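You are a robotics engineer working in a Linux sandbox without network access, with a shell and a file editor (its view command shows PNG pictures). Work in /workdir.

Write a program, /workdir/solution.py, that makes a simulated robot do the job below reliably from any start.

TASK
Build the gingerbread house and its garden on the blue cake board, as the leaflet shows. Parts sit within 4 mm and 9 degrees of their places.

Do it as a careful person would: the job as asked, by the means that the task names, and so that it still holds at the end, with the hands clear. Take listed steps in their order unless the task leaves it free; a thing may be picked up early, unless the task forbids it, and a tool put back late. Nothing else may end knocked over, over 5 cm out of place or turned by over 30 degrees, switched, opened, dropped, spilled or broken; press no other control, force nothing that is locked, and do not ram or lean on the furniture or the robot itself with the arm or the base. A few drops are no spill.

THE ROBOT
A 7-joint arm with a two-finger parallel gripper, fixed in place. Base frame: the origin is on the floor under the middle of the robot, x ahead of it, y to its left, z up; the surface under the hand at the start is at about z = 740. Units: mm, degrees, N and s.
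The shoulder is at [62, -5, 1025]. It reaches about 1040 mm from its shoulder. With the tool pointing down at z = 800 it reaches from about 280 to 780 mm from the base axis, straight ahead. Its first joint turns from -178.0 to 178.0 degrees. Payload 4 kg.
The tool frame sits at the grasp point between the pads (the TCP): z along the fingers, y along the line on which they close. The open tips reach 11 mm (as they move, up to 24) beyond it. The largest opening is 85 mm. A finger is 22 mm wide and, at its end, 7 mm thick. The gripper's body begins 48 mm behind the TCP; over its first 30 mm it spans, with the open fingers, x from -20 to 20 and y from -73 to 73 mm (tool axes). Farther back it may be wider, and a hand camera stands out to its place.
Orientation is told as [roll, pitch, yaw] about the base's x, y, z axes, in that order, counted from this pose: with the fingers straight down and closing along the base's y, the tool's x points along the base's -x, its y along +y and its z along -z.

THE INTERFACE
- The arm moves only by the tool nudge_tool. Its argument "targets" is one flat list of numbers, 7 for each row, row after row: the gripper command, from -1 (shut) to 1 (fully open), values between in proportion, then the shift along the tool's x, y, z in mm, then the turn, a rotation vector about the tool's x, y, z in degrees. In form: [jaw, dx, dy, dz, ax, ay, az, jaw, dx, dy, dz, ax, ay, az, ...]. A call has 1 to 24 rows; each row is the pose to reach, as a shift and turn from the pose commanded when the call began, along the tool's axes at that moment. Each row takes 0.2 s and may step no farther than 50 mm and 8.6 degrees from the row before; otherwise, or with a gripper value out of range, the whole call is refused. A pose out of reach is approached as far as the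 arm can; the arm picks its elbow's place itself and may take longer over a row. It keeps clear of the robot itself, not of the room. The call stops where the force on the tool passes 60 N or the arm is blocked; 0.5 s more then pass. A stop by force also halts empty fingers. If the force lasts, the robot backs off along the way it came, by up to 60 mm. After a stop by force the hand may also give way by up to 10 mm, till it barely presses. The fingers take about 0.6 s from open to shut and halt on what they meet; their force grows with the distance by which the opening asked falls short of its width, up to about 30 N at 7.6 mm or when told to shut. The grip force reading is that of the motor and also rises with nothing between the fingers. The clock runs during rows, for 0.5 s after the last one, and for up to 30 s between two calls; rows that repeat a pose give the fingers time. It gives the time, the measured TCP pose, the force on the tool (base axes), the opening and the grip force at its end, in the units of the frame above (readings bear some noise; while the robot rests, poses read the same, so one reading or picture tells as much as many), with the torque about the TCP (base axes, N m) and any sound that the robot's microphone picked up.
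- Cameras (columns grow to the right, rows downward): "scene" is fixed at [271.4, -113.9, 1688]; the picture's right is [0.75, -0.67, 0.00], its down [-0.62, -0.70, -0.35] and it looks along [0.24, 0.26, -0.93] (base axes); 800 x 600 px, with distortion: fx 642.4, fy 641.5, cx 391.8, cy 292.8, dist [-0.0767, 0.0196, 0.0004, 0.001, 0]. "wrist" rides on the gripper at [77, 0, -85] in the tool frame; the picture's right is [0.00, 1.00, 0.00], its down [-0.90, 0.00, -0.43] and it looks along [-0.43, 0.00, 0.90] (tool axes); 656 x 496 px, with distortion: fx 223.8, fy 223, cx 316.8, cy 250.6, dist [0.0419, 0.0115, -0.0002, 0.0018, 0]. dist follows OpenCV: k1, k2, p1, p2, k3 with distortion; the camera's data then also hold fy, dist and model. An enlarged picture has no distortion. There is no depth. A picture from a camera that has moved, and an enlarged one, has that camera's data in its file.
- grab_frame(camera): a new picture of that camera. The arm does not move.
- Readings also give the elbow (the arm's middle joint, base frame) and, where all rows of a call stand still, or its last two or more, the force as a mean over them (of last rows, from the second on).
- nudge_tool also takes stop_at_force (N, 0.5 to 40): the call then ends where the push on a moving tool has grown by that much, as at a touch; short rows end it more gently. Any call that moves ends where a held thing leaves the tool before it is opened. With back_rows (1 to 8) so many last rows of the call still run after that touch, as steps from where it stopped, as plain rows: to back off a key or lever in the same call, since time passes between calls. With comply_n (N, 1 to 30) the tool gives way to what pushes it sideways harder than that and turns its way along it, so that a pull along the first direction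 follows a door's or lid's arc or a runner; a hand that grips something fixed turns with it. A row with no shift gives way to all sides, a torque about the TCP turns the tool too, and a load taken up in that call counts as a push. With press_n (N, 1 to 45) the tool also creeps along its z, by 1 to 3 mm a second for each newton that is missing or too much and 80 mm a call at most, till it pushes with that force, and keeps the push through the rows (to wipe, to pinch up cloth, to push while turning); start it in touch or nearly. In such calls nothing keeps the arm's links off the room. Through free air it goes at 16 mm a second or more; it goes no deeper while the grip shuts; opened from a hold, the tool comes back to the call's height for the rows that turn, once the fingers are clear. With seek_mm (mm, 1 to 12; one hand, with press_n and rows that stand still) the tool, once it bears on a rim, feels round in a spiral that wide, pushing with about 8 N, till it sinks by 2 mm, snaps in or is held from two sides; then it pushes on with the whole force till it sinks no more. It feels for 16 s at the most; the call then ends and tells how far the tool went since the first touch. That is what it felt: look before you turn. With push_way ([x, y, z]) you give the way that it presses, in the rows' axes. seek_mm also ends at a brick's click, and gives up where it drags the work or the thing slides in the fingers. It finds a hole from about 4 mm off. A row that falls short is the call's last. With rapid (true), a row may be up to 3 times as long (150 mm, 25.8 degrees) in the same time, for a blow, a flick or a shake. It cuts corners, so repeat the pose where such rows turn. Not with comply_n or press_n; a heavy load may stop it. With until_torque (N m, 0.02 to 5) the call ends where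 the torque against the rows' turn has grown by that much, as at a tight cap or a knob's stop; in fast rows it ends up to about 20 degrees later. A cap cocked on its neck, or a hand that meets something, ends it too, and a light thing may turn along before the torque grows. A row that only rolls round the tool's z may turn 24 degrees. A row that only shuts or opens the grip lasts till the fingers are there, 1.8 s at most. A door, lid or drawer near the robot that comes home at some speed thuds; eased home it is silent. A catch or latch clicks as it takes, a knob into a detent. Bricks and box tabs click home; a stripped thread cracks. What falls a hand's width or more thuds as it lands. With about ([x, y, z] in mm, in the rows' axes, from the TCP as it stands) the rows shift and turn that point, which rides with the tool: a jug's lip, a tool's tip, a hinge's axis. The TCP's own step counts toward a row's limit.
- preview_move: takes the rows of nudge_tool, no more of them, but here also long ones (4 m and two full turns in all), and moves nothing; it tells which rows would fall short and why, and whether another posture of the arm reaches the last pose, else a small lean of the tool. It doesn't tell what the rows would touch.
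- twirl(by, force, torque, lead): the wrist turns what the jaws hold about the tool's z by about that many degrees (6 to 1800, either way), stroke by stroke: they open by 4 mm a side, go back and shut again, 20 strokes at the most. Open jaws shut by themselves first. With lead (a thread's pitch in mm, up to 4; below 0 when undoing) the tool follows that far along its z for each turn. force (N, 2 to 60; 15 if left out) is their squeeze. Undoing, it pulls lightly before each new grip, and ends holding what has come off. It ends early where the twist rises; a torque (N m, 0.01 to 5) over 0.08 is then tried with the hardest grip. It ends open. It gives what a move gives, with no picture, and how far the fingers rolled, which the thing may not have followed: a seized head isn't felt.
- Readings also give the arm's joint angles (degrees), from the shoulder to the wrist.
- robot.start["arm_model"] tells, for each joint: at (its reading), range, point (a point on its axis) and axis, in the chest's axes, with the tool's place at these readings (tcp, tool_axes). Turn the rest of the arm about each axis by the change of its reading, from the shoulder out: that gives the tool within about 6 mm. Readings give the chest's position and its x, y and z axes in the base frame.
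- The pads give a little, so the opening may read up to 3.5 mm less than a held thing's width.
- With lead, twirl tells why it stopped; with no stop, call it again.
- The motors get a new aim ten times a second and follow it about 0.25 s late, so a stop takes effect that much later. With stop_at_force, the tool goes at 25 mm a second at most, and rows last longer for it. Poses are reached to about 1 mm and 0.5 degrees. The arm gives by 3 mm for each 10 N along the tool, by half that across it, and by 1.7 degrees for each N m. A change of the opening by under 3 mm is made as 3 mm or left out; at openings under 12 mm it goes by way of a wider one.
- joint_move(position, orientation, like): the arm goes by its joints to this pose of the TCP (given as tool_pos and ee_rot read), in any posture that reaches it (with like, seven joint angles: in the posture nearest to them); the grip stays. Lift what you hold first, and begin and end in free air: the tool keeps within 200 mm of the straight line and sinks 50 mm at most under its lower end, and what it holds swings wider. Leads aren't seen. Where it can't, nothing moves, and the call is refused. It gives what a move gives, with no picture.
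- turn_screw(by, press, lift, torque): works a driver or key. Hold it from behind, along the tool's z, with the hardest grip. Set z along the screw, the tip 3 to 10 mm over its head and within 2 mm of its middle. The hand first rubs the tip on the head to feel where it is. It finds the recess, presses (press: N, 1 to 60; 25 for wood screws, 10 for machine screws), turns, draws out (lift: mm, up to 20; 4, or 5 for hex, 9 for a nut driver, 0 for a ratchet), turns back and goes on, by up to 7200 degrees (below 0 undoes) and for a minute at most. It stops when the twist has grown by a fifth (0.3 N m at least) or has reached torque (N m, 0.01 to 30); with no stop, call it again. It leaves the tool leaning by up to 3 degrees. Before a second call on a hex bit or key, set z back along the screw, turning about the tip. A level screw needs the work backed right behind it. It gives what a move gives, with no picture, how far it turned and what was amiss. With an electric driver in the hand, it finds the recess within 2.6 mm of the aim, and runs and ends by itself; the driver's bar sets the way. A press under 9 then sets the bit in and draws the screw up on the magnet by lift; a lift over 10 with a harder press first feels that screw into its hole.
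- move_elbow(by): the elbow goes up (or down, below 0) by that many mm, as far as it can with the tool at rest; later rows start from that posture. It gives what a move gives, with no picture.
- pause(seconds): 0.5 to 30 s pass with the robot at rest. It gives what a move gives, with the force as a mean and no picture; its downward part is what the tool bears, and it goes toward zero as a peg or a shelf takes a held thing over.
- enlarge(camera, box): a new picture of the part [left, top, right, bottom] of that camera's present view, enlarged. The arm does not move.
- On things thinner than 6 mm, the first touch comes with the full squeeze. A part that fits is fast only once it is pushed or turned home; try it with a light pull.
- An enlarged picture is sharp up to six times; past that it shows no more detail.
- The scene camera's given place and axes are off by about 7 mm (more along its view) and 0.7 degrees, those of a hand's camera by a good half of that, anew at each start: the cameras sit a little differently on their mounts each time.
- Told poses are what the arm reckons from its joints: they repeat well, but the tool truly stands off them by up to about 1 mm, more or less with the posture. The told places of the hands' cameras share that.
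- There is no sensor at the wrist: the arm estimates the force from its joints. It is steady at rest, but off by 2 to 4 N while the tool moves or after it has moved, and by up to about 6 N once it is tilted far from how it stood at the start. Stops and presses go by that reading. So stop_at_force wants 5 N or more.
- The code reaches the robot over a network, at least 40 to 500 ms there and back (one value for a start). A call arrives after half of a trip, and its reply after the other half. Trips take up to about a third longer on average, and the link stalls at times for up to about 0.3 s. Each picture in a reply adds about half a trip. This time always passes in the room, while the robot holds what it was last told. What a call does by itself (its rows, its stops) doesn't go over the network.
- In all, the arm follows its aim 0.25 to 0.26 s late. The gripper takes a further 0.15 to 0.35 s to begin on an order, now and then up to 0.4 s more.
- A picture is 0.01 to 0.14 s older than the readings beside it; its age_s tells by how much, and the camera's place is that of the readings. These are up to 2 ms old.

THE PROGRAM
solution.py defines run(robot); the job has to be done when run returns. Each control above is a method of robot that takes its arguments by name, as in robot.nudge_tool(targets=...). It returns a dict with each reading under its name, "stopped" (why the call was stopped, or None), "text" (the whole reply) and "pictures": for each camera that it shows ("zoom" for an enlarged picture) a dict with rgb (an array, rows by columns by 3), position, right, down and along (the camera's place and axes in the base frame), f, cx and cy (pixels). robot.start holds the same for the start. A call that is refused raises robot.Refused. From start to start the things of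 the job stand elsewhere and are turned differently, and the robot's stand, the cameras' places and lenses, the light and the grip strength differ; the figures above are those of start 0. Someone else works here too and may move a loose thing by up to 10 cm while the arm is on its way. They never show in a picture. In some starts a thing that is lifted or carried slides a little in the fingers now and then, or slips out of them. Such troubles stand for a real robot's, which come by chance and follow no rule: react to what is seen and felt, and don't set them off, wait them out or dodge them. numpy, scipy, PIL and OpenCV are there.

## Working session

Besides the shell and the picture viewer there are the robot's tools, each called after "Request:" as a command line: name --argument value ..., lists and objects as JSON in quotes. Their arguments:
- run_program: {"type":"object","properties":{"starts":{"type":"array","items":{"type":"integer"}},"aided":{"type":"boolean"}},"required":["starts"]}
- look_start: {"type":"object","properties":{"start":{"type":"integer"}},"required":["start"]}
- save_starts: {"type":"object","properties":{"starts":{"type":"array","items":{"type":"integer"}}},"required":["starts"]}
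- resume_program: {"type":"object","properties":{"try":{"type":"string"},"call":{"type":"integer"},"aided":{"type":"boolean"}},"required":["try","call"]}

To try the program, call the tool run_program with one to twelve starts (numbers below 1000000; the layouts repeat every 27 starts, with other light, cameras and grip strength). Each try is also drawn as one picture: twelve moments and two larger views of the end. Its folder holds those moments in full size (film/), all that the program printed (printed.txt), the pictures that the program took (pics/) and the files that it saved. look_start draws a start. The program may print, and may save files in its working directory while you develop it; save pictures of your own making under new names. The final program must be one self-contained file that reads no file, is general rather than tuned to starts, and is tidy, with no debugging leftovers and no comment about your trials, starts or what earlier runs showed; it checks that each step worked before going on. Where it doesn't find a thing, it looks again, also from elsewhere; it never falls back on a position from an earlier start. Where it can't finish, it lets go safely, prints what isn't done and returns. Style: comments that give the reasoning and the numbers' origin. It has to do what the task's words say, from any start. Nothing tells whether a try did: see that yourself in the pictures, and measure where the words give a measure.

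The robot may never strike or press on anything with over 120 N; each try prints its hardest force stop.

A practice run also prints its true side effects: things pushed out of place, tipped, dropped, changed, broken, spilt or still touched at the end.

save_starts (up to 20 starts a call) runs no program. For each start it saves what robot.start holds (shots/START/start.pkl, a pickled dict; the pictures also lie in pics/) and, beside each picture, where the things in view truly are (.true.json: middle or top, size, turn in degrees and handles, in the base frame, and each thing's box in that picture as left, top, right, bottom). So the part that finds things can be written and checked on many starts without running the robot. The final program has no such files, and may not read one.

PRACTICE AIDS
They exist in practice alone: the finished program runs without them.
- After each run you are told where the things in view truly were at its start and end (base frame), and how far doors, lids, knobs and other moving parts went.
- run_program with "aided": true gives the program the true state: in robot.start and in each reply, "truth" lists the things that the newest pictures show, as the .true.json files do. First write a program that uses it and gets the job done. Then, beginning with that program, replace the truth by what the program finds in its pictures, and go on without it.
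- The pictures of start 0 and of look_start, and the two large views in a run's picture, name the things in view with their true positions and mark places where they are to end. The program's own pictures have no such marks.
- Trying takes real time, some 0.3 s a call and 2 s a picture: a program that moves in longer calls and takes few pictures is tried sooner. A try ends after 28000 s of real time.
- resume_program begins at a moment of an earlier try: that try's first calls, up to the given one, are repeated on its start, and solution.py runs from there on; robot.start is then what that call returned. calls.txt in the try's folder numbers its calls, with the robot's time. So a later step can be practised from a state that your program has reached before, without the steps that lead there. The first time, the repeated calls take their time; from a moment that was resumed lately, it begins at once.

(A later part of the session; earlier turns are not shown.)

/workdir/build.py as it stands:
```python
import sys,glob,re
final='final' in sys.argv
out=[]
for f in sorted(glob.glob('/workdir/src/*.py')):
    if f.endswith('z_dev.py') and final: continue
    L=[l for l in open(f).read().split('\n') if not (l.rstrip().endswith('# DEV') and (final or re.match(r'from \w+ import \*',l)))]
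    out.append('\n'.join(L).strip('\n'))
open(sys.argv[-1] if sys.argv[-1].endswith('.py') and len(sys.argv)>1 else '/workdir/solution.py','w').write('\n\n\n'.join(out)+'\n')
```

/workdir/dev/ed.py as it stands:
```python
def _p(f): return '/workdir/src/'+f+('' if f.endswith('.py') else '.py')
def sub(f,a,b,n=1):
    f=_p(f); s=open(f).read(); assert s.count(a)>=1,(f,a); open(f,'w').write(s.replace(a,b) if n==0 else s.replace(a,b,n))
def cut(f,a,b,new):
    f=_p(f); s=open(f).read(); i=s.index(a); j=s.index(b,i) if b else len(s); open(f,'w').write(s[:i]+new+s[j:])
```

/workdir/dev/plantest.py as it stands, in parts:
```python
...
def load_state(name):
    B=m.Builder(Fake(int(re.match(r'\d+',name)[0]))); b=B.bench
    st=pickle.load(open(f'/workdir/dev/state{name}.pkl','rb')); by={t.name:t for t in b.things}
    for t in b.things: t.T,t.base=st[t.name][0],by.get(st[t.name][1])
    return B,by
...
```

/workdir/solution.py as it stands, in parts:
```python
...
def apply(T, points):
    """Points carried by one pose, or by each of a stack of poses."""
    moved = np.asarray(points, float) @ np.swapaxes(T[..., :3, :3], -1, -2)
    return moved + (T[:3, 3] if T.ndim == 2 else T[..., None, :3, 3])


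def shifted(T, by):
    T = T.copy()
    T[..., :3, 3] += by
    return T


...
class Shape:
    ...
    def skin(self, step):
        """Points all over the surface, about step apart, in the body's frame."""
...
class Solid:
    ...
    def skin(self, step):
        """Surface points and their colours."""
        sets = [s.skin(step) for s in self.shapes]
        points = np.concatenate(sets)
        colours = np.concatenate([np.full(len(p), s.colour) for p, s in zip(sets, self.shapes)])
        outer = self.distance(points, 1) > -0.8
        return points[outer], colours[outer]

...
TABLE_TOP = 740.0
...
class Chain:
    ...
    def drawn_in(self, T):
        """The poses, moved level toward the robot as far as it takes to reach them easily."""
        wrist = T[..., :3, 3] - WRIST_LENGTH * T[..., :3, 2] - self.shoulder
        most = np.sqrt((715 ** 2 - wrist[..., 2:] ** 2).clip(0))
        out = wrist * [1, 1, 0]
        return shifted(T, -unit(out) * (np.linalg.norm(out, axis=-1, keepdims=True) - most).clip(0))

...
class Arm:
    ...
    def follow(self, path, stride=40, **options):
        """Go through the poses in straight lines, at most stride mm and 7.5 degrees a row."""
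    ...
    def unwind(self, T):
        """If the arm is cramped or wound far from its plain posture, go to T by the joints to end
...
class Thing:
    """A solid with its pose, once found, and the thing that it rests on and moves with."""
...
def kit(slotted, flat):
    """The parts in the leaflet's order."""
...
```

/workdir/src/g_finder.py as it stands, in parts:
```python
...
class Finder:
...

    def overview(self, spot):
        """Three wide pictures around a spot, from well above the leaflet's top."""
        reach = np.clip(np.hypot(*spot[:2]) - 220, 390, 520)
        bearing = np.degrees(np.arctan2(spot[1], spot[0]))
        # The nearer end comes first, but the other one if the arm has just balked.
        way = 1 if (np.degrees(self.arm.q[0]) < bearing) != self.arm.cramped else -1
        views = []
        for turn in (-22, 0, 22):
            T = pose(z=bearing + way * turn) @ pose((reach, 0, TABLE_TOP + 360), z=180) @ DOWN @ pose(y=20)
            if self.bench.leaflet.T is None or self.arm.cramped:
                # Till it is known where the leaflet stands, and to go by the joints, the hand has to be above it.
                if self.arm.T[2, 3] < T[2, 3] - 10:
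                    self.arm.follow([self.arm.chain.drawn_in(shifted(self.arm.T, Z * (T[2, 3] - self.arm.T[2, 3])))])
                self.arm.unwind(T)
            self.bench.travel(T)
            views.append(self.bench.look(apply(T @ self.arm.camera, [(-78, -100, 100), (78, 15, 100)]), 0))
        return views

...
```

```bash
cd /workdir && grep -v "   arm" runs/040_start108/log.txt | sed -n 210,282p | cut -c1-200; cat src/z_dev.py | head -70; cat src/e_parts.py
```

```text
[418/80] study red lollipop q0.90/0.74 s0.61 n223 at [ 579.9 -116.9  762. ] ypr [ 75.8 -80.3   1.6] true-est [-1.   1.  -0.3] tilt 80/80 yaw -14.0/76
[418/87] plan red lollipop 10.42 board w 20.20 tilts 37.25 55.00
[434/87] confirm red lollipop q0.89/0.54 s0.66 n118 at [ 579.3 -116.9  761.4] ypr [ 77.4 -80.1  -0.6]
[434/87] take true-est [-0.3  0.7 -0.3] tilt 80/80 yaw -14.0/77
[438/87] pinch 20.20 2.00 20.70 6.70
[449/87] hold q0.80/0.62 s0.44 n54 [-0.33  0.03 -0.18 -0.01 -0.66  0.18] true-est [ 0.1 -0.2  1. ] tilt 1/1 yaw 145.0/-116
[449/88] board q0.74/0.57 s0.36 n223 at [529.5 157.2 753.9] ypr [-85.8  -0.    0. ]
[451/88] hold q0.86/0.68 s0.40 n54 [-0.32  0.06 -0.18  0.07 -0.63  0.23] true-est [-0.3 -0.8  1.2] tilt 0/0 yaw 145.0/-116
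[451/88] board q0.77/0.60 s0.33 n203 at [529.7 157.  753.9] ypr [-85.8  -0.    0. ]
[451/88] off by 0.78 0.16
[455/88] SETBACK red lollipop the arm was stopped: stopped in row 5: the force on the tool changed by as much as was asked; the commanded pose now lies on the row's line, as far along as the tool got
[455/88] hold q0.74/0.46 s0.29 n49 [-0.28  0.   -0.21  1.    1.46 -0.56] true-est [ 0.9 -1.   1.6] tilt 1/3 yaw 146.0/-116
[466/89] board q0.90/0.85 s0.66 n3601 at [529.6 158.9 754.1] ypr [-85.7  -0.   -0. ]
[466/89] slotted holder q0.78/0.74 s0.44 n229 at [484.  386.7 750. ] ypr [-2. -0.  0.]
[466/89] flat holder q0.53/0.37 s0.36 n396 at [464.5 -68.6 750. ] ypr [-0.3  0.   0. ]
[466/90] confirm window gable q0.95/0.92 s0.49 n43 at [620.5 165.4 754.1] ypr [94.6  0.1  0.2]
[466/90] confirm door gable q0.43/0.37 s0.18 n181 at [543.8 159.5 753.6] ypr [94.3  0.  -0.2]
[466/90] confirm left side piece q0.00/0.00 s0.00 n0 at [578.6 207.1 754.4] ypr [4.2 0.2 0.1]
[466/90] confirm right side piece q0.59/0.59 s0.03 n1 at [586.3 119.6 753.9] ypr [4.2 0.1 0.1]
[466/90] confirm left roof q0.69/0.42 s0.47 n390 at [581.  191.7 836. ] ypr [-86.2 -38.4   0.1]
[466/91] confirm right roof q0.72/0.34 s0.54 n346 at [585.  133.5 835.8] ypr [ 94.5 -38.3  -0.2]
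[466/91] confirm chimney q0.98/0.97 s0.81 n152 at [582.  162.  857.7] ypr [94.1  0.5 -0.3]
[466/91] confirm forked tree half q0.79/0.48 s0.55 n138 at [490.9 243.2 754.2] ypr [94.6  0.   0.1]
[466/91] confirm pointed tree half q0.89/0.81 s0.61 n247 at [492.1 243.  753.8] ypr [ 5.1 -0.1  0.3]
[466/92] confirm yellow lollipop q0.77/0.54 s0.39 n183 at [602.7 -26.9 806.7] ypr [-0.3  3.9  5.3]
[466/92] confirm figure q0.83/0.76 s0.51 n191 at [439.7 388.3 749.2] ypr [88.   0.  -0.7]
[466/92] confirm left fence q0.83/0.79 s0.30 n16 at [324.6 -67.6 749.8] ypr [89.8  0.   0. ]
[466/92] confirm right fence q0.95/0.50 s0.67 n103 at [366.4 -68.2 749.9] ypr [89.8  0.   0.2]
[474/93] hold q0.85/0.64 s0.38 n50 [-0.42 -0.21 -0.14 -1.46 -1.24 -0.54] true-est [-0.  -0.5 -0.1] tilt 84/84 yaw 135.0/-129
[476/93] hold q0.78/0.57 s0.26 n53 [-0.4  -0.22 -0.14 -0.96 -1.27 -0.16] true-est [ 0.3  0.2 -0.4] tilt 81/81 yaw 133.0/-137
[476/93] off by 0.28 0.84
[479/93] seated 0.44 0.18
[482/93] MOVED red lollipop [459.0, -85.0, 757.0] 134.00 80 pic 77
[485/94] study red lollipop q0.84/0.80 s0.46 n230 at [476.3 -69.1 761.2] ypr [-134.4  -80.6   -0.2] true-est [-0.4 -1.2 -0.5] tilt 80/81 yaw 134.0/-134
[485/94] left 2.39 0.84 TRUE [262.2 -29.  -30.6] tilt 80
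[489/95] study red lollipop q0.93/0.74 s0.54 n232 at [476.9 -69.3 761.7] ypr [-134.5  -80.    -0.3] true-est [-0.5 -1.6 -0.8] tilt 80/80 yaw 134.0/-134
[489/97] plan red lollipop 7.41 board w 22.60 tilts 24.96 55.00
[495/97] confirm red lollipop q0.88/0.36 s0.62 n92 at [476.6 -69.  761.6] ypr [-134.8  -80.2    0. ]
[495/97] take true-est [-0.5 -1.2 -0.8] tilt 80/80 yaw 134.0/-135
[500/97] pinch 22.60 2.00 22.50 4.20
[508/97] hold q0.92/0.89 s0.49 n49 [-2.06  0.08 -0.61  0.5   0.85  0.53] true-est [-0.7  0.6  0.1] tilt 1/1 yaw 28.0/139
[508/98] board q0.72/0.62 s0.48 n535 at [528.2 159.4 753.8] ypr [-85.6   0.   -0. ]
[511/98] hold q0.91/0.82 s0.48 n40 [-2.06  0.04 -0.66  0.55  2.87  1.  ] true-est [ 0.5  1.4 -0.3] tilt 0/2 yaw 28.0/140
[511/98] board q0.75/0.65 s0.49 n583 at [528.4 159.4 753.7] ypr [-85.6   0.   -0. ]
[511/98] off by 0.48 2.09
[513/98] hold q0.86/0.75 s0.46 n40 [-2.06  0.06 -0.68  0.22  2.21  0.39] true-est [0.6 0.6 0.1] tilt 2/1 yaw 28.0/139
[513/99] board q0.74/0.61 s0.47 n612 at [528.6 159.6 753.7] ypr [-85.7   0.    0. ]
[513/99] off by 0.27 1.06
[516/99] hold q0.81/0.63 s0.46 n43 [-2.07  0.09 -0.6   0.18  1.08  0.14] true-est [0.4 0.5 0.3] tilt 1/1 yaw 28.0/139
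[518/99] seated 0.26 0.32
[521/99] MOVED red lollipop [467.0, 180.0, 788.0] 28.00 3 pic 86
[528/100] board q0.90/0.66 s0.61 n789 at [528.4 159.5 753.7] ypr [-85.7   0.   -0. ]
[528/100] board q0.72/0.37 s0.41 n125 at [529.3 158.4 754. ] ypr [-85.7  -0.    0. ]
[528/100] study red lollipop q0.95/0.92 s0.68 n160 at [467.1 181.6 811.7] ypr [139.    3.    0.5] true-est [ 0.3  1.1 -0.3] tilt 3/3 yaw 28.0/139
[528/100] left 1.09 3.06 TRUE [-1.6 -1.2  0.5] tilt 3
[528/101] plan yellow lollipop 0.02 board w 22 tilts 6.53 0.00
[534/101] confirm yellow lollipop q0.93/0.88 s0.52 n79 at [602.8 -26.6 806.7] ypr [-0.3  4.1  4.6]
[534/101] take true-est [-1.1  0.8  0.5] tilt 6/6 yaw -90.0/-0
[538/101] pinch 22 2.00 21.90 4.80
[542/101] hold q0.98/0.95 s0.59 n99 [-1.23  0.24 -0.72  0.15 -0.38  0.02] true-est [-0.7  0.6  0.1] tilt 0/0 yaw -100.0/-11
[542/102] board q0.84/0.64 s0.58 n525 at [529.5 158.6 753.9] ypr [-85.8   0.    0. ]
[544/102] hold q0.98/0.95 s0.55 n93 [-1.22  0.21 -0.7   0.12 -0.02  0.01] true-est [-0.6 -0.2 -0.7] tilt 1/0 yaw -100.0/-11
[544/102] board q0.80/0.58 s0.56 n487 at [529.4 158.6 754. ] ypr [-85.8   0.    0. ]
[544/102] off by 0.42 0.45
[548/102] hold q0.92/0.80 s0.48 n85 [-1.05  0.23 -0.76  0.27 -1.38  0.01] true-est [-1.8  0.5  0.2] tilt 2/1 yaw -100.0/-11
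[550/102] seated 0.67 0.13
[553/103] MOVED yellow lollipop [475.0, 131.0, 788.0] -100.00 6 pic 92
[555/103] board q0.86/0.69 s0.58 n546 at [529.3 158.6 753.9] ypr [-85.8   0.    0. ]
[555/103] board q0.94/0.90 s0.40 n97 at [529.4 158.3 754. ] ypr [-85.8  -0.   -0. ]
[555/104] study yellow lollipop q0.92/0.87 s0.61 n138 at [478.1 131.7 811.5] ypr [-10.6   5.2  -2.3] true-est [-0.8 -0.3 -0.3] tilt 6/6 yaw -100.0/-11
[555/104] left 1.02 5.71 TRUE [0.1 3.1 0.5] tilt 6
[555/104] plan figure 0.03 board w 7.00 tilts 0.70 0.00
[562/104] confirm figure q0.87/0.50 s0.44 n73 at [438.5 388.8 749.1] ypr [89.2  0.  -0.2]
import json, time, os
_t0=time.process_time(); _state={'t':0,'n':0,'dir':'.'}
def _fmt(a):
    if type(a).__name__=='Fit':
        if a.T is None: return 'none'
        e=Rotation.from_matrix(a.T[:3,:3]).as_euler('ZYX',degrees=True)
        return 'q%.2f/%.2f s%.2f n%d at %s ypr %s'%(a.quality,a.weakest,a.support,a.count,np.round(a.T[:3,3],1),np.round(e,1))
    if isinstance(a,dict) and 'tool_pos' in a:
        _state['t']=a['t']; return '%s %s o%s g%s F%s q%s %s %s'%(a['tool_pos'],a['ee_rot'],a['opening'],a['grasp_force'],a['force'],[round(x) for x in a['joint angles']],a.get('stopped') or '',a.get('heard') or '')
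    if isinstance(a,np.ndarray): return str(np.round(a,2))
    if isinstance(a,(float,np.floating)): return '%.2f'%a
    return str(a)
def log(*a):
    np.set_printoptions(suppress=True,linewidth=200)
    s=' '.join(_fmt(x) for x in a)
    with open(_state['dir']+'/log.txt','a') as f: print('[%.0f/%.0f]'%(_state['t'],time.process_time()-_t0),s,file=f)
def record(view,picture,arm):
    _state['n']+=1; view.n=_state['n']; known=_state.setdefault('known',[]); b=_state.get('bench')
    for t in _truth():
        same=[k for k in known if k['name']==t['name']]; d=[np.linalg.norm(np.subtract(k['centre'],t['centre'])) for k in same]
        if b.held and _is(b.held,t) and np.linalg.norm(apply(arm.T@b.in_hand,b.held.solid.middle)-t['centre'])<25: continue
        if not same or min(d)>2.5 or abs(same[int(np.argmin(d))]['tilt']-t['tilt'])>4:
            if same and _state['n']>7: log('MOVED',t['name'],t['centre'],t['yaw'],t['tilt'],'pic',_state['n'])
            known.insert(0,t)
def _truth():
    t=_state.get('truth') or []
    return t.get('things',[]) if isinstance(t,dict) else t
def _is(part,t): return part.name.replace('left ','').replace('right ','') in t['name']
def true_err(part,bench):
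    B=[t for t in _truth() if 'board' in t['name']]; c=[t for t in _truth() if _is(part,t)]
    if not B or not c: return ''
    B=pose((*B[0]['centre'][:2],BOARD_TOP),z=heading(bench.board.T)); g=apply(part.goal,part.solid.middle)
    t=min(c,key=lambda t:np.linalg.norm(apply(B,g)-t['centre']))
    return 'TRUE %s tilt %s'%(np.round(apply(inv(B),t['centre'])-g,1),t['tilt'])
def true_off(part,T):
    if T is None: return ''
    c=[t for t in _truth() if _is(part,t)]
    if not c: return ''
    t=min(c,key=lambda t:np.linalg.norm(apply(T,part.solid.middle)-t['centre']))
    return 'true-est %s tilt %s/%.0f yaw %s/%.0f'%(np.round(apply(inv(T),t['centre'])-part.solid.middle,1),t['tilt'],angle(T[:3,2],Z),t['yaw'],heading(T))
def show(tag,views,items,bench=None):
    if not _state.get('show'): return
    for v in views:
        im=np.ascontiguousarray((255*(v.rgb[...,::-1]/255)**.75).astype(np.uint8))
        sets=[(s,T,v,[x for i,x in enumerate(items) if i!=j],(0,255,0)) for j,(s,T) in enumerate(items)]
        if bench is not None and bench.held:
            b=copy.copy(v); b.screens=v.screens[:1]; sets.append((*bench.screens(v.T@inv(bench.arm.camera))[1],b,items,(255,0,255)))
        for s,T,w,o,c in sets:
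            if np.linalg.norm(v.project(apply(T,s.middle))-v.size/2)>2000: continue
            e=Edges(s,T,w,o)
            for uv,r in zip(v.project(apply(T,e.p)),e.rim):
                if r or c[0]: cv2.circle(im,tuple(int(x) for x in np.round(uv*8)),6,c if r else (255,255,0),-1,cv2.LINE_AA,3)
        cv2.imwrite(_state['dir']+'/%03d_%s.jpg'%(v.n,tag.replace(' ','_')),im)
def _plain(x):
    if isinstance(x,dict): return {k:_plain(v) for k,v in x.items() if k not in ('rgb','text')}
    if isinstance(x,(list,tuple)): return [_plain(v) for v in x]
    if isinstance(x,np.ndarray): return x.tolist()
    return x
class Tape:
    def __init__(s,robot):
        s.r=robot; s.start=robot.start; s.Refused=robot.Refused; s.f=open('tape.txt','w'); print(json.dumps(_plain(robot.start)),file=s.f)
    def __getattr__(s,name):
        def call(**kw):
            try: r=getattr(s.r,name)(**kw)
            except s.Refused as ex:
                print(json.dumps((name,str(ex))),file=s.f,flush=True); raise
            print(json.dumps((name,_plain(r))),file=s.f,flush=True); _state['truth']=r.get('truth') or _state.get('truth'); return r
        return call
MODE='full'
def survey_only(B):
from d_arm import *  # DEV

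# ------------------------------------------------------------------ the parts and the ways to hold them

# What the pads close on. steps tells by how much the opening asked falls short of the width,
# one try after the other; where the width between the pads is less sure, the tries begin
# earlier and go on longer. play is how far the part may turn in the fingers about the tool's
# x, y and z, and firm is the squeeze (N) that is enough.
Contact = collections.namedtuple("Contact", "steps play firm", defaults=[1.7])
FACES = Contact((0.75, 0.85, 0.95), (0.3, 0.4, 0.3))
ENDS = Contact(np.arange(-0.5, 2.7, 0.25), (1, 4, 1))
BLOCK = Contact(np.arange(0.9, 2.2, 0.2), (0.5, 3, 0.5))
KNOB = Contact(BLOCK.steps, (1, 3, 3), 2.2)          # it tapers upward, and a roof is heavy
BALL = Contact((2.0, 2.5, 3.0, 3.5), (3, 4, 3))      # boiled sugar takes a firmer grip
ROD = Contact((0.75, 1.25, 2.0), (1, 3, 1))


class Grip:
    """The tool's pose in a part's frame, the width between the pads, and how much to avoid it."""

    def __init__(self, T, width, contact, cost, touch, spare):
        self.T, self.width, self.contact, self.cost = T, width, contact, cost
        self.wide = min(85, round(width + spare))     # the opening on the way in and out
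        self.pivot = shifted(np.eye(4), touch)        # the middle of the contact, in the tool frame
        self.blind = 0.0                              # a further cost where the part has to be aimed


def grips(point, closing, width, contact, tilts, bites, offsets=(0,), cost=0.0, way=-Z, spare=11):
    """Grips on a point, closing along an axis. The tool comes along way, tilted about that
    axis; its tips reach bite past the point, with the pads shifted sideways by offset."""
    found = []
    for y, tilt in itertools.product((closing, -closing), tilts):
        z = np.cos(np.radians(tilt)) * way + np.sin(np.radians(tilt)) * np.cross(y, way)
        axes = np.c_[np.cross(y, z), y, z]
        for bite, offset in itertools.product(bites, offsets):
            T, touch = np.eye(4), np.array([-offset, 0, tip(width) - bite])
            T[:3, :3], T[:3, 3] = axes, point - axes @ touch
            extra = (min(abs(tilt), 70) / 60) ** 2 + 0.3 * (bites[0] - bite) + 0.1 * abs(offset)
            found.append(Grip(T, width, contact, cost + extra, touch, spare))
    return found


def level_axes(step):
    return [pose(z=yaw)[:3, 0] for yaw in range(0, 180, step)]


def either_way(*tilts):
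    return sorted({*tilts, *(-t for t in tilts)})


class Kind:
    """What like parts share.

    stances are the ways it can rest on a level surface (poses over that surface), flips the
    turns that leave it looking the same, and stages the heights over its place at which it
    is looked at on the way down.
    """

    def __init__(self, solid, ways_to_hold, stances, stages, turn=180):
        self.solid, self.grips, self.stances, self.stages = solid, ways_to_hold, stances, stages
        self.colour = solid.shapes[0].colour
        self.flips = np.array([pose(z=yaw) for yaw in range(0, 360, turn)])
        self.round, self.flat = turn < 90, solid.high[1] < THICK

    def plain(self, T):
        """The same pose, but for a round part turned about its stick till its y is level."""
        return T @ pose(z=np.degrees(np.arctan2(T[2, 1], T[2, 0]))) if self.round else T

    def tipped(self, T):
        """A pose, and the four that come of tipping the part by 6 degrees on its foot."""
        foot = pose(self.solid.low[2] * Z)
        lift = self.solid.high * np.sin(np.radians(6)) * (not self.round)
        tips = [pose(lift[0] * Z, y=turn) for turn in (-6, 6)] + [pose(lift[1] * Z, x=turn) for turn in (-6, 6)]
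        return [T] + [T @ foot @ tip @ inv(foot) for tip in tips]

    def error(self, T, goal):
        """The distance and the turn from a pose to a goal, whichever way round the part is.
        It is judged by its middle and its foot; a lollipop, which leans by up to 6 degrees in
        its socket, by its stick's lower half."""
        marks = [-0.75 * STICK * Z] if self.round else [self.solid.middle, 0 * Z]
        distance = np.linalg.norm(apply(T, marks) - apply(goal, marks), axis=1).max()
        if self.round:
            return distance, angle(T[:3, 2], goal[:3, 2])
        return distance, min(apart(T, goal @ flip)[1] for flip in self.flips)


def plate_kind(solid, height, bites, across=None, stages=(28, 15)):
    """A plate is held by its faces at this height. Where that can't be done, it is held by
    its ends: across gives the height and the width there. The last stage clears the rails
    (9.5 mm high) or the parts between which it goes down."""
    held = grips(height * Z, Y, THICK, FACES, either_way(0, 15, 30, 45, 55, 65), bites)
    if across:
        # Lying, it is only 7 mm high: slanted pads take it with their lower corners.
        ends = (across[0] * Z, X, across[1], ENDS)
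        held += grips(*ends, either_way(0, 12, 24), [7, 5], cost=2.5)
        held += grips(*ends, either_way(35, 45, 55), [3, 2], [-8, 8], cost=2.5)
        held += grips(*ends, either_way(90), [1.8], cost=2.5)
    return Kind(solid, held, [np.eye(4), pose((0, 0, THICK / 2), x=90)], stages)


@lru_cache(maxsize=None)
def lollipop_grips():
    """The head can be held from any side but the stick's; in a tight spot, with the pads off
    its middle and only 3 mm to spare on each side. The stick serves to fetch it out of a corner."""
    held = [g for axis in level_axes(15) for g in grips(0 * Z, axis, 22, BALL, [0], [8])]
    for lean, around, roll in itertools.product((20, 35, 45, 55, 80, 100, 120), range(0, 360, 30), range(0, 180, 15)):
        _, closing, back = (pose(y=lean, z=around) @ pose(z=roll))[:3, :3].T
        # The pads meet either the band round the head or the ball beside it.
        width = 2 * max(10.1, 11 * np.hypot(*closing[:2]) + 2.6 * abs(closing[2]))
        head, cost = (0 * Z, closing, width, BALL, [0]), (min(lean, 50) / 60) ** 2
        held += grips(*head, [8, 5], cost=cost, way=-back)
        held += grips(*head, [5], [0, -6, 6], cost + 2, -back, spare=6)
    for grip in held:
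        # To be aimed at its socket, the stick must not be behind the head as the camera sees it.
        # Nor must it be seen side on, which hides its lean toward the camera.
        sight = angle(apply(grip.T, CAMERA), Z)
        grip.blind = ((26 - sight).clip(0) / 8) ** 2 + ((sight - 48).clip(0) / 10) ** 2
    for along, around in itertools.product((25, 35, 45), range(0, 360, 30)):
        back, closing, _ = pose(z=around)[:3, :3].T
        for grip in grips(-along * Z, closing, 4, ROD, either_way(0, 12, 25, 40), [4, 2.5], cost=6, way=-back):
            grip.blind = np.inf
            held.append(grip)
    return held


def lollipop_kind(colour):
    # Lying, it rests on its head and on the end of its stick.
    stances = [pose((0, 0, 11), y=90 - np.degrees(np.arcsin(9 / STICK)))]
    return Kind(lollipop(colour), lollipop_grips(), stances, [34, 21], turn=15)


def chimney_kind():
    ways = (BLOCK, either_way(0, 20, 35, 45, 55, 70, 90, 110, 125, 135, 160, 180), [8, 5], [0, -5, 5])
    held = grips(23 * Z, Y, 22, *ways) + grips(23 * Z, X, 32, *ways, cost=0.5)
    stances = [np.eye(4), pose((0, 0, 11), x=90), pose((0, 0, 16), y=90), pose((0, 0, 36.5), x=180)]
    return Kind(CHIMNEY, held, stances, [28, 15])


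def roof_kind():
    ways = (KNOB, either_way(0, 15, 30), [7.5, 5.5, 3.5])
    return Kind(ROOF, [g for axis in level_axes(30) for g in grips(17 * Z, axis, 17.7, *ways)], [np.eye(4)], [26, 13])


# A side piece has only 1.4 mm to spare at each gable, and a corner that caught on one would
# lever it over. Turned by 28 degrees it has 3.8 mm. It is turned back once it is 10 mm down
# between them, where a touch only nudges them apart.
SIDELONG = [[pose(83 * Z, z=turn), pose(52 * Z, z=turn), pose(52 * Z), pose(49 * Z)] for turn in (-28, 28)]


def corner_first(half):
    """The ways into a slot with a block (7.4 mm high) at each end, for a plate with a foot of
    this half length. There is only 1.4 mm to spare, and a corner that lands on a block swings
    farther onto it. So one corner goes down first, well inside, and is slid up to its block,
    which leaves all the room to the other one."""
    ways = []
    for end in (-1, 1):
        corner = pose(end * half * X)
        tipped = corner @ pose(y=end * np.degrees(np.arcsin(6.5 / (2 * half)))) @ inv(corner)
        way = [shifted(tipped, (end * x, 0, z)) for x, z in ((-3, 12), (-3, 3.5), (1.2, 3.5))]
        way.append(pose((end * 1.2, 0, 2)))
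        # A repeated pose keeps the lagging arm from cutting a corner.
        ways.append(np.repeat(way, 2, 0))
    return ways


class Thing:
    """A solid with its pose, once found, and the thing that it rests on and moves with."""

    def __init__(self, name, solid):
        self.name, self.solid, self.T, self.base = name, solid, None, None

    def under(self, points, margin=0.0):
        """Which points a slab lies under, if it were wider by a margin on all sides."""
        return np.all(np.abs(apply(inv(self.T), points)[:, :2]) < self.solid.high[:2] + margin, 1)


class Part(Thing):
    """goal is its place on the board, and entries are the ways into that place, if it isn't
    straight down. It comes packed at rest on its holder. guides are the parts that it has to
    fit, follows tells along which of the board's axes, and last is where it was before it was missed."""

    def __init__(self, name, kind, goal, holder, rest, entries=()):
        super().__init__(name, kind.solid)
        self.kind, self.goal, self.holder, self.rest, self.entries = kind, goal, holder, rest, entries
        self.guides, self.follows, self.last = [], None, None


def kit(slotted, flat):
    """The parts in the leaflet's order."""
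    window, door = (plate_kind(solid, 89, [12, 9]) for solid in (WINDOW, DOOR))
    side, roof = plate_kind(SIDE, 52, [11, 8], (31, 69), [98, 85]), roof_kind()
    forked = plate_kind(FORKED, 53, [11, 8], (28.2, 48.6))
    # The pads must stay above the forked half's prongs, which reach 66 mm.
    pointed = plate_kind(POINTED, 75, [6.5, 4], (28.2, 48.6), [80, 41])
    figure, fence = plate_kind(FIGURE, 54, [11, 8], (40.7, 50)), plate_kind(FENCE, 22, [8, 6], (19, 64))
    # A roof lies on the slopes with its lower edge 1.2 mm short of the gables' hooks.
    eave = pose((GABLE[5][0], 0, GABLE[5][1]), y=PITCH) @ pose((-34.6 - 1.2, 0, 0))
    # The chimney's notch sits where the roofs' upper faces would meet.
    ridge = GABLE[6][1] + THICK / np.cos(np.radians(PITCH)) - 12.3
    head = pose((0, 0, STICK))
    parts = [
        Part("window gable", window, BACK, slotted, SLOTS[5], corner_first(50)),
        Part("door gable", door, FRONT, slotted, SLOTS[6], corner_first(50)),
        Part("left side piece", side, WALLS[0], slotted, SLOTS[0], SIDELONG),
        Part("right side piece", side, WALLS[1], slotted, SLOTS[1], SIDELONG),
        Part("left roof", roof, HOUSE @ pose(z=180) @ eave, flat, ROOF_RESTS[0]),
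        Part("right roof", roof, HOUSE @ eave, flat, ROOF_RESTS[1]),
        Part("chimney", chimney_kind(), HOUSE @ pose((0, 0, ridge)), flat, pose((135, 0, 0), z=90)),
        Part("forked tree half", forked, TREE, slotted, SLOTS[3], corner_first(29)),
        Part("pointed tree half", pointed, TREE @ pose(z=90), slotted, SLOTS[4]),
        Part("red lollipop", lollipop_kind("red"), SOCKETS[0] @ head, flat, STICK_RESTS[0] @ head),
        Part("yellow lollipop", lollipop_kind("yellow"), SOCKETS[1] @ head, flat, STICK_RESTS[1] @ head),
        Part("figure", figure, FIGURE_SLOT, slotted, SLOTS[2], corner_first(19)),
        Part("left fence", fence, FENCE_SLOTS[0], flat, FENCE_RESTS[0], corner_first(32)),
        Part("right fence", fence, FENCE_SLOTS[1], flat, FENCE_RESTS[1], corner_first(32)),
    ]
    gables, sides, tops, tree = parts[:2], parts[2:4], parts[4:7], parts[7:9]
    for group, guides, follows in ((sides, gables, Y), (tops, gables, X), (tree[1:], tree[:1], X + Y)):
        for part in group:
            part.guides, part.follows = guides, follows
    return parts
```

```bash
cd /workdir && for r in runs/03[5-9]_* runs/040_*; do grep -v "   arm" $r/log.txt | grep -A1 "study .* lollipop" | grep "left " | grep -v "tilt [78][0-9]" | sed "s/.*TRUE//" | tr '\n' ' '; echo $r; done; grep -n "SOCKET\|STICK" src/b_models.py
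```

```text
 [ 1.1 -2.3  0.5] tilt 5  [-0.1  0.1  0.5] tilt 1 runs/035_start101
 [-0.  -0.3  0.5] tilt 0  [ 0.1 -0.1  0.5] tilt 0 runs/035_start55
 [-2.4 -0.3  0.5] tilt 6  [ 1.5 -2.   0.5] tilt 4 runs/035_start62
 [-0.3  3.2  0.5] tilt 6  [ 2.6 -1.3  0.5] tilt 6 runs/035_start78
 [ 3.  -1.6  0.5] tilt 6  [-1.1 -0.4  0.5] tilt 2 runs/035_start98
 [1.6 1.5 0.5] tilt 3  [1.  0.6 0.5] tilt 0 runs/036_start63
 [-0.9 -2.5  0.5] tilt 6  [ 0.6 -0.3  0.5] tilt 0 runs/036_start64
 [ 0.6 -1.2  0.5] tilt 1  [-0.4 -0.8  0.5] tilt 0 runs/036_start66
 [2.8 0.1 0.5] tilt 6  [2.3 1.4 0.5] tilt 6 runs/036_start67
runs/036_start69
 [ 0.3 -1.5  0.5] tilt 2  [ 2.7 -1.8  0.5] tilt 6 runs/037_start100
 [ 1.5 -1.   0.5] tilt 4  [-1.6  0.9  0.5] tilt 3 runs/037_start104
 [-1.8 -2.1  0.5] tilt 6  [1.2 0.7 0.5] tilt 3 runs/037_start69
 [-0.5  2.4  0.5] tilt 5  [-0.4  2.4  0.5] tilt 6 runs/037_start92
 [-1.9 -0.2  0.5] tilt 4  [-1.  -2.8  0.5] tilt 6 runs/037_start97
runs/038_start17
runs/038_start5
runs/038_start69
runs/038_start71
 [-1.8  2.3  0.5] tilt 5  [-0.8  2.3  0.5] tilt 4 runs/039_start102
 [-0.6 -1.6  0.5] tilt 2  [-1.3 -1.6  0.5] tilt 3 runs/039_start106
 [-1.4 -1.7  0.5] tilt 3  [-0.9  0.3  0.5] tilt 1 runs/039_start107
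 [ 0.5 -2.4  0.5] tilt 5  [-1.3 -1.8  0.5] tilt 4 runs/039_start81
 [-0.3  0.3  0.5] tilt 0  [ 1.5 -1.4  0.5] tilt 4 runs/039_start99
 [-1.6 -1.2  0.5] tilt 3  [0.1 3.1 0.5] tilt 6 runs/040_start108
 [1.6 0.9 0.5] tilt 4  [-1.   2.8  0.5] tilt 6 runs/040_start109
 [-1.5 -2.2  0.5] tilt 5  [ 0.6 -1.8  0.4] tilt 4 runs/040_start112
runs/040_start113
 [ 2.5 -1.   0.5] tilt 4  [2.5 1.1 0.5] tilt 5 runs/040_start116
66:SOCKET_TOP = 14.4
85:    return [Shape([(2.8, 0), (7.7, 0), (6.5, SOCKET_TOP), (3.9, SOCKET_TOP), (2.8, 10.7)], None, colour, at)]
95:SOCKETS = [pose((x, -58, 0)) for x in (-24, 24)]
107:    + [socket(at, "white") for at in SOCKETS], []))
115:STICK_RESTS = [pose((135, y, 0)) for y in (-46, 46)]
118:                                 + [socket(at, "wood") for at in STICK_RESTS], []))
127:STICK = 57.0       # from the middle of a lollipop's head to the end of its stick
146:    stick = Shape([(0, -STICK), (2, -STICK), (2, -9), (0, -9)], None, "white")
```

```bash
cd /workdir && python - <<'E'
import sys; sys.path.insert(0,'/workdir/dev')
from ed import *
sub('g_finder.py','''                # Till it is known where the leaflet stands, and to go by the joints, the hand has to be above it.
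                if self.arm.T[2, 3] < T[2, 3] - 10:
                    self.arm.follow([self.arm.chain.drawn_in(shifted(self.arm.T, Z * (T[2, 3] - self.arm.T[2, 3])))])
                self.arm.unwind(T)
''','''                # Till it is known where the leaflet stands, and to go by the joints, the hand has to be above it.
                self.climb(T[2, 3])
                self.arm.unwind(T)
''')
sub('g_finder.py','''    def overview(self, spot):
''','''    def climb(self, height):
        """Lift the hand to a height. Beside the robot's body the arm may not get all the way;
        100 mm over the finished house, which is 140 mm high, is enough to go on from."""
        arm = self.arm
        try:
            if arm.T[2, 3] < height - 10:
                arm.follow([arm.chain.drawn_in(shifted(arm.T, (height - arm.T[2, 3]) * Z))])
        except Setback:
            if arm.T[2, 3] < TABLE_TOP + 240:
                raise

    def overview(self, spot):
''')
E
python build.py && python - <<'E'
import sys; sys.path.insert(0,'/workdir')
import solution as s, numpy as np
k=s.kit(s.Thing('a',s.SLOTTED),s.Thing('b',s.FLAT))
print(max(s.apply(p.goal,p.solid.skin(3)[0])[:,2].max() for p in k)+14)
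E
```

```text
153.08312750550806
```

```bash
cd /workdir && python - <<'E'
import sys; sys.path.insert(0,'/workdir/dev')
from ed import *
sub('g_finder.py','''        100 mm over the finished house, which is 140 mm high, is enough to go on from."""''','''        240 mm will do, as the house is 153 mm high and a move by the joints sinks 50 mm at most."""''')
E
python build.py && grep -n "^MODE" solution.py
```

```text
2404:MODE='full'
```

Request:
run_program --starts '[113,33,43,140,152]' --aided true

```text
start 113: the program ran to its end; ended at 625 s after 287 calls; force stops 0; side effects: none; picture: runs/041_start113/film.png
truly, at the start (base frame, mm): blue cake board middle [399.0, 557.0, 754.0], turned 129.0 degrees; gingerbread window gable middle [251.0, 737.0, 803.0], turned -46.0 degrees; gingerbread door gable middle [284.0, 768.0, 803.0], turned -46.0 degrees; gingerbread side piece middle [89.0, 581.0, 781.0], turned -46.0 degrees; gingerbread side piece middle [121.0, 612.0, 781.0], turned -46.0 degrees; gingerbread roof piece middle [492.0, 325.0, 762.0], turned 45.0 degrees; gingerbread roof piece middle [557.0, 390.0, 762.0], turned 45.0 degrees; gingerbread chimney middle [628.0, 489.0, 758.0], turned -51.0 degrees; forked tree half middle [186.0, 674.0, 783.0], turned -46.0 degrees; pointed tree half middle [219.0, 705.0, 793.0], turned -46.0 degrees; gingerbread figure middle [154.0, 643.0, 783.0], turned -46.0 degrees; red lollipop middle [645.0, 411.0, 784.0], turned -45.0 degrees; yellow lollipop middle [599.0, 452.0, 757.0], turned -53.0 degrees; gingerbread fence middle [418.0, 251.0, 766.0], turned -45.0 degrees; gingerbread fence middle [448.0, 281.0, 766.0], turned -45.0 degrees
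truly, at the end (base frame, mm): blue cake board middle [399.0, 557.0, 754.0], turned 129.0 degrees; gingerbread window gable middle [329.0, 500.0, 807.0], turned -51.0 degrees; gingerbread door gable middle [390.0, 549.0, 807.0], turned -51.0 degrees; gingerbread side piece middle [387.0, 491.0, 785.0], turned -141.0 degrees; gingerbread side piece middle [331.0, 559.0, 785.0], turned -141.0 degrees; gingerbread roof piece middle [382.0, 495.0, 847.0], turned 129.0 degrees; gingerbread roof piece middle [336.0, 553.0, 847.0], turned 129.0 degrees; gingerbread chimney middle [359.0, 524.0, 875.0], turned -51.0 degrees; forked tree half middle [480.0, 509.0, 787.0], turned -51.0 degrees; pointed tree half middle [480.0, 509.0, 797.0], turned -141.0 degrees; gingerbread figure middle [371.0, 639.0, 787.0], turned -51.0 degrees; red lollipop middle [462.0, 573.0, 788.0], turned -36.0 degrees; yellow lollipop middle [429.0, 610.0, 788.0], turned 123.0 degrees; gingerbread fence middle [521.0, 563.0, 770.0], turned 129.0 degrees; gingerbread fence middle [430.0, 675.0, 770.0], turned -51.0 degrees; peg block middle [537.0, 142.0, 760.0], turned -45.0 degrees
All parts are in their places.

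start 33: the program ran to its end; ended at 564 s after 267 calls; force stops 0; side effects: none; picture: runs/041_start33/film.png
truly, at the start (base frame, mm): blue cake board middle [578.0, 207.0, 754.0], turned -88.0 degrees; gingerbread window gable middle [578.0, 429.0, 803.0], turned -92.0 degrees; gingerbread door gable middle [623.0, 427.0, 803.0], turned -92.0 degrees; gingerbread side piece middle [353.0, 436.0, 781.0], turned -92.0 degrees; gingerbread side piece middle [398.0, 435.0, 781.0], turned -92.0 degrees; gingerbread roof piece middle [478.0, -18.0, 762.0], turned 0.0 degrees; gingerbread roof piece middle [570.0, -18.0, 762.0], turned 0.0 degrees; gingerbread chimney middle [648.0, -18.0, 768.0], turned -90.0 degrees; forked tree half middle [488.0, 432.0, 783.0], turned -92.0 degrees; pointed tree half middle [533.0, 430.0, 793.0], turned -92.0 degrees; gingerbread figure middle [443.0, 433.0, 783.0], turned -92.0 degrees; red lollipop middle [647.0, -66.0, 784.0], turned -90.0 degrees; yellow lollipop middle [650.0, 27.0, 784.0], turned -90.0 degrees; gingerbread fence middle [373.0, -18.0, 766.0], turned -90.0 degrees; gingerbread fence middle [415.0, -18.0, 766.0], turned -90.0 degrees; flat holder middle [513.0, -18.0, 752.0], turned -90.0 degrees
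truly, at the end (base frame, mm): blue cake board middle [578.0, 207.0, 754.0], turned -88.0 degrees; gingerbread window gable middle [669.0, 211.0, 807.0], turned -88.0 degrees; gingerbread door gable middle [590.0, 208.0, 807.0], turned -88.0 degrees; gingerbread roof piece middle [630.0, 247.0, 847.0], turned 93.0 degrees; gingerbread roof piece middle [631.0, 172.0, 847.0], turned 93.0 degrees; gingerbread chimney middle [630.0, 209.0, 875.0], turned 93.0 degrees; forked tree half middle [543.0, 293.0, 787.0], turned -88.0 degrees; pointed tree half middle [543.0, 293.0, 797.0], turned -177.0 degrees; gingerbread figure middle [551.0, 123.0, 787.0], turned -88.0 degrees; red lollipop middle [516.0, 230.0, 788.0], turned -43.0 degrees; yellow lollipop middle [521.0, 180.0, 788.0], turned -117.0 degrees; gingerbread fence middle [477.0, 275.0, 770.0], turned 92.0 degrees; gingerbread fence middle [483.0, 131.0, 770.0], turned 92.0 degrees; slotted holder middle [488.0, 432.0, 749.0], turned -92.0 degrees
All parts are in their places.

start 43: the program ran to its end; ended at 551 s after 263 calls; force stops 0; side effects: none; picture: runs/041_start43/film.png
truly, at the start (base frame, mm): blue cake board middle [537.0, 121.0, 754.0], turned -88.0 degrees; gingerbread window gable middle [603.0, 338.0, 803.0], turned -90.0 degrees; gingerbread door gable middle [648.0, 338.0, 803.0], turned -90.0 degrees; gingerbread side piece middle [378.0, 338.0, 781.0], turned -90.0 degrees; gingerbread side piece middle [423.0, 338.0, 781.0], turned -90.0 degrees; gingerbread roof piece middle [496.0, -112.0, 762.0], turned 1.0 degrees; gingerbread roof piece middle [588.0, -111.0, 762.0], turned 1.0 degrees; gingerbread chimney middle [666.0, -109.0, 768.0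], turned -89.0 degrees; forked tree half middle [513.0, 338.0, 783.0], turned -90.0 degrees; pointed tree half middle [558.0, 338.0, 793.0], turned -90.0 degrees; gingerbread figure middle [468.0, 338.0, 783.0], turned -90.0 degrees; red lollipop middle [666.0, -157.0, 784.0], turned -89.0 degrees; yellow lollipop middle [667.0, -64.0, 784.0], turned -89.0 degrees; gingerbread fence middle [391.0, -114.0, 766.0], turned -89.0 degrees; gingerbread fence middle [433.0, -113.0, 766.0], turned -89.0 degrees; slotted holder middle [513.0, 338.0, 749.0], turned -90.0 degrees
truly, at the end (base frame, mm): blue cake board middle [537.0, 121.0, 754.0], turned -88.0 degrees; gingerbread window gable middle [629.0, 123.0, 807.0], turned -88.0 degrees; gingerbread door gable middle [551.0, 120.0, 807.0], turned -88.0 degrees; gingerbread side piece middle [589.0, 166.0, 785.0], turned -178.0 degrees; gingerbread side piece middle [592.0, 78.0, 785.0], turned -178.0 degrees; gingerbread roof piece middle [588.0, 159.0, 847.0], turned -88.0 degrees; gingerbread roof piece middle [591.0, 84.0, 847.0], turned 92.0 degrees; gingerbread chimney middle [590.0, 122.0, 875.0], turned 92.0 degrees; forked tree half middle [503.0, 207.0, 787.0], turned -88.0 degrees; pointed tree half middle [503.0, 207.0, 797.0], turned -178.0 degrees; gingerbread figure middle [510.0, 37.0, 787.0], turned -88.0 degrees; red lollipop middle [479.0, 142.0, 788.0], turned -58.0 degrees; yellow lollipop middle [482.0, 95.0, 788.0], turned -118.0 degrees; gingerbread fence middle [437.0, 189.0, 770.0], turned 92.0 degrees; gingerbread fence middle [442.0, 45.0, 770.0], turned 92.0 degrees; slotted holder middle [513.0, 338.0, 749.0], turned -90.0 degrees
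All parts are in their places.

start 140: the program ran to its end; ended at 629 s after 295 calls; force stops 0; side effects: none; picture: runs/041_start140/film.png
truly, at the start (base frame, mm): blue cake board middle [399.0, 557.0, 754.0], turned 129.0 degrees; gingerbread window gable middle [251.0, 737.0, 803.0], turned -46.0 degrees; gingerbread door gable middle [284.0, 768.0, 803.0], turned -46.0 degrees; gingerbread side piece middle [89.0, 581.0, 781.0], turned -46.0 degrees; gingerbread side piece middle [121.0, 612.0, 781.0], turned -46.0 degrees; gingerbread roof piece middle [492.0, 325.0, 762.0], turned 45.0 degrees; gingerbread roof piece middle [557.0, 390.0, 762.0], turned 45.0 degrees; gingerbread chimney middle [628.0, 489.0, 758.0], turned -51.0 degrees; forked tree half middle [186.0, 674.0, 783.0], turned -46.0 degrees; pointed tree half middle [219.0, 705.0, 793.0], turned -46.0 degrees; gingerbread figure middle [154.0, 643.0, 783.0], turned -46.0 degrees; red lollipop middle [645.0, 411.0, 784.0], turned -45.0 degrees; yellow lollipop middle [599.0, 452.0, 757.0], turned -53.0 degrees; gingerbread fence middle [418.0, 251.0, 766.0], turned -45.0 degrees; gingerbread fence middle [448.0, 281.0, 766.0], turned -45.0 degrees; peg block middle [537.0, 142.0, 760.0], turned -45.0 degrees
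truly, at the end (base frame, mm): blue cake board middle [399.0, 557.0, 754.0], turned 129.0 degrees; gingerbread window gable middle [329.0, 500.0, 807.0], turned -51.0 degrees; gingerbread door gable middle [390.0, 549.0, 807.0], turned -51.0 degrees; gingerbread side piece middle [388.0, 491.0, 785.0], turned -141.0 degrees; gingerbread side piece middle [332.0, 559.0, 785.0], turned -141.0 degrees; gingerbread roof piece middle [383.0, 496.0, 847.0], turned 129.0 degrees; gingerbread roof piece middle [336.0, 553.0, 847.0], turned 129.0 degrees; gingerbread chimney middle [359.0, 524.0, 875.0], turned -51.0 degrees; forked tree half middle [480.0, 509.0, 787.0], turned -51.0 degrees; pointed tree half middle [481.0, 508.0, 797.0], turned -141.0 degrees; gingerbread figure middle [372.0, 640.0, 787.0], turned -50.0 degrees; red lollipop middle [462.0, 574.0, 788.0], turned -36.0 degrees; yellow lollipop middle [431.0, 610.0, 788.0], turned 123.0 degrees; gingerbread fence middle [521.0, 563.0, 770.0], turned 129.0 degrees; gingerbread fence middle [430.0, 676.0, 770.0], turned 129.0 degrees; peg block middle [537.0, 142.0, 760.0], turned -45.0 degrees
All parts are in their places.

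start 152: the program ran to its end; ended at 676 s after 312 calls; force stops 0; side effects: none; picture: runs/041_start152/film.png
truly, at the start (base frame, mm): blue cake board middle [238.0, 464.0, 754.0], turned 38.0 degrees; gingerbread window gable middle [160.0, 700.0, 803.0], turned -47.0 degrees; gingerbread door gable middle [193.0, 730.0, 803.0], turned -47.0 degrees; gingerbread side piece middle [-4.0, 546.0, 781.0], turned -47.0 degrees; gingerbread side piece middle [29.0, 577.0, 781.0], turned -47.0 degrees; gingerbread roof piece middle [386.0, 290.0, 762.0], turned 45.0 degrees; gingerbread roof piece middle [451.0, 355.0, 762.0], turned 45.0 degrees; gingerbread chimney middle [551.0, 424.0, 758.0], turned -45.0 degrees; forked tree half middle [94.0, 638.0, 783.0], turned -47.0 degrees; pointed tree half middle [127.0, 669.0, 793.0], turned -47.0 degrees; gingerbread figure middle [61.0, 608.0, 783.0], turned -47.0 degrees; red lollipop middle [508.0, 463.0, 752.0], turned 143.0 degrees; yellow lollipop middle [486.0, 411.0, 760.0], turned 119.0 degrees; gingerbread fence middle [312.0, 216.0, 766.0], turned -45.0 degrees; gingerbread fence middle [342.0, 245.0, 766.0], turned -45.0 degrees; flat holder middle [411.0, 315.0, 752.0], turned -45.0 degrees
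truly, at the end (base frame, mm): blue cake board middle [238.0, 464.0, 754.0], turned 38.0 degrees; gingerbread window gable middle [182.0, 536.0, 807.0], turned -142.0 degrees; gingerbread door gable middle [231.0, 475.0, 807.0], turned -142.0 degrees; gingerbread side piece middle [171.0, 479.0, 785.0], turned -52.0 degrees; gingerbread side piece middle [240.0, 533.0, 785.0], turned -52.0 degrees; gingerbread roof piece middle [177.0, 483.0, 847.0], turned 38.0 degrees; gingerbread roof piece middle [236.0, 529.0, 847.0], turned 38.0 degrees; gingerbread chimney middle [207.0, 506.0, 876.0], turned 38.0 degrees; forked tree half middle [189.0, 386.0, 787.0], turned -142.0 degrees; pointed tree half middle [189.0, 386.0, 797.0], turned -52.0 degrees; gingerbread figure middle [321.0, 490.0, 787.0], turned -142.0 degrees; red lollipop middle [257.0, 403.0, 788.0], turned -104.0 degrees; yellow lollipop middle [290.0, 434.0, 788.0], turned 178.0 degrees; gingerbread fence middle [241.0, 343.0, 770.0], turned 38.0 degrees; gingerbread fence middle [355.0, 431.0, 770.0], turned 38.0 degrees; slotted holder middle [94.0, 638.0, 749.0], turned -47.0 degrees
All parts are in their places.
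```

```bash
cd /workdir && cp -r src bak/src_041 && python dev/sum.py runs/041_* ; head -12 runs/041_start113/log.txt | cut -c1-170; cat dev/sum.py; ls runs/041_start113
```

```text
== runs/041_start113 plans 14 end [625/100]
   433 plan yellow lollipop 8.34 board w 20.95 tilts 37.23 55.00
== runs/041_start140 plans 15 end [629/108]
   271 right roof: hold q0.95/0.79 s0.75 n119  true-est [ 0.8 -0.1  2.5] tilt 37/38 yaw 129.
   405 plan yellow lollipop 8.83 board w 21.65 tilts 43.83 45.00
   498 figure: left 4.35 10.41 TRUE [ 3.7 -0.8  2.1] tilt 11
== runs/041_start152 plans 16 end [676/132]
   396 plan red lollipop 15.24 flat holder w 21.71 tilts 6.67 24.23
   474 red lollipop: hold q0.82/0.55 s0.45 n53 [ true-est [-2.5  0.3 -0.1] tilt 0/1 yaw -104.0
   491 plan yellow lollipop 12.75 flat holder w 22.60 tilts 0.31 0.92
== runs/041_start33 plans 14 end [564/78]

== runs/041_start43 plans 14 end [551/78]

[0/0]    arm [-32.3, 375.2, 1080.6] [0.1, 0.0, 0.0] o85.1 g0.1 F[0.0, 0.0, 0.0] q[85, 12, -24, 88, 5, 81, 71]   None
[1/1]    arm [-32.2, 375.2, 1080.6] [0.1, 0.0, 0.0] o85.1 g0.1 F[0.0, 0.0, 0.0] q[85, 12, -24, 88, 5, 81, 71]   [-0.1  0.   0.   0.   0.   0. ]
[2/1]    arm [-32.3, 374.8, 1085.2] [0.1, 0.0, 0.0] o85.1 g0.1 F[0.5, -0.2, -0.3] q[84, 12, -24, 87, 5, 82, 71]   [ 0.1  -0.43 14.8   0.    0.   -0.  ]
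[7/1]    arm [109.3, 455.4, 1100.7] [0.1, 19.8, -103.6] o85.1 g0.1 F[0.8, -2.1, 1.6] q[82, 6, -4, 93, 4, 61, -11]   None
[9/1]    arm [109.4, 454.9, 1099.5] [0.1, 20.3, -103.5] o85.1 g0.0 F[1.3, -1.8, 1.9] q[82, 6, -4, 94, 4, 60, -11]   [-0.47 -0.12  0.36 -0.09  0.3  -0.04]
[12/1]    arm [272.5, 380.8, 1098.4] [-0.3, 20.1, -125.7] o85.1 g0.1 F[-0.5, -1.3, 1.1] q[68, 3, 6, 98, 2, 60, -9]   [-0.48  0.41  1.53  0.24  0.1   0.15]
[14/1]    arm [395.7, 250.8, 1099.2] [-0.3, 20.1, -147.3] o85.1 g0.0 F[0.4, -1.4, 0.4] q[54, 0, 16, 100, 2, 60, -5]   [ 0.01  0.78  0.85  0.38  0.1  -0.22]
[14/2] slab q1.00/1.00 s0.96 n616 at [400.7 563.2 754. ] ypr [129.1   0.    0. ]
[14/3] board q0.89/0.80 s0.62 n5164 at [400.3 562.  754.1] ypr [129.1  -0.   -0. ] [-0.01  0.73 -2.59  0.18  0.09  0.05]
[14/6] slotted holder q0.78/0.55 s0.58 n1813 at [186.2 678.4 750.1] ypr [44. -0.  0.]
[14/7] flat holder q0.73/0.69 s0.54 n1931 at [518.2 354.2 750. ] ypr [44.9 -0.   0. ]
[24/7]    arm [317.4, 511.1, 837.9] [0.1, 20.2, -99.9] o85.1 g0.0 F[1.5, -2.3, 2.3] q[58, 38, -2, 100, -14, 25, 33]   [ 1.45 -0.39  0.49 -0.07  0.2  -0.09]
"""one line a try, with what was out of the ordinary"""
import sys,re,json,numpy as np
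for d in sys.argv[1:]:
    L=[l.rstrip() for l in open(d+'/log.txt') if '   arm' not in l or 'stopp' in l]; out=[]; part=None; n=0
    for l in L:
        t=l[1:l.index('/')]; s=l[l.index(']')+2:]
        if s.startswith('plan'):
            part=re.match(r'plan ([a-z ]+) ',s)[1]; n+=1; c=float(s[len(part)+6:].split()[0])
            if c>7 or 'holder' in s: out.append(t+' '+s)
        elif s.startswith('left ') and s[5].isdigit():
            a=s.split(); 
            if float(a[1])>2.6 or float(a[2])>(6.5 if 'lolli' in part else 2.5): out.append(t+' '+part+': '+s)
        elif s.startswith('hold '):
            m=re.search(r'true-est \[(.*?)\] tilt (\d+)/(\d+)',s); q=float(s[6:10])
            if m:
                e=np.array(m[1].split(),float)
                if np.abs(e).max()>2.4 or abs(int(m[2])-int(m[3]))>1+('lolli' in part) or q<0.6: out.append(t+' '+part+': '+s[:27]+' '+s[s.index('true-est'):][:45])
            elif q<0.6: out.append(t+' '+part+': '+s[:27])
        elif s.startswith(('SETBACK','slid','   arm')): out.append(t+' '+s[:150])
    print('==',d,'plans',n,'end',L[-1].split()[0]); print('\n'.join('   '+o for o in out[:int(__import__('os').environ.get('N',14))]))
calls.txt
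film
film.png
log.txt
pics
printed.txt
solution.py
tape.txt
```

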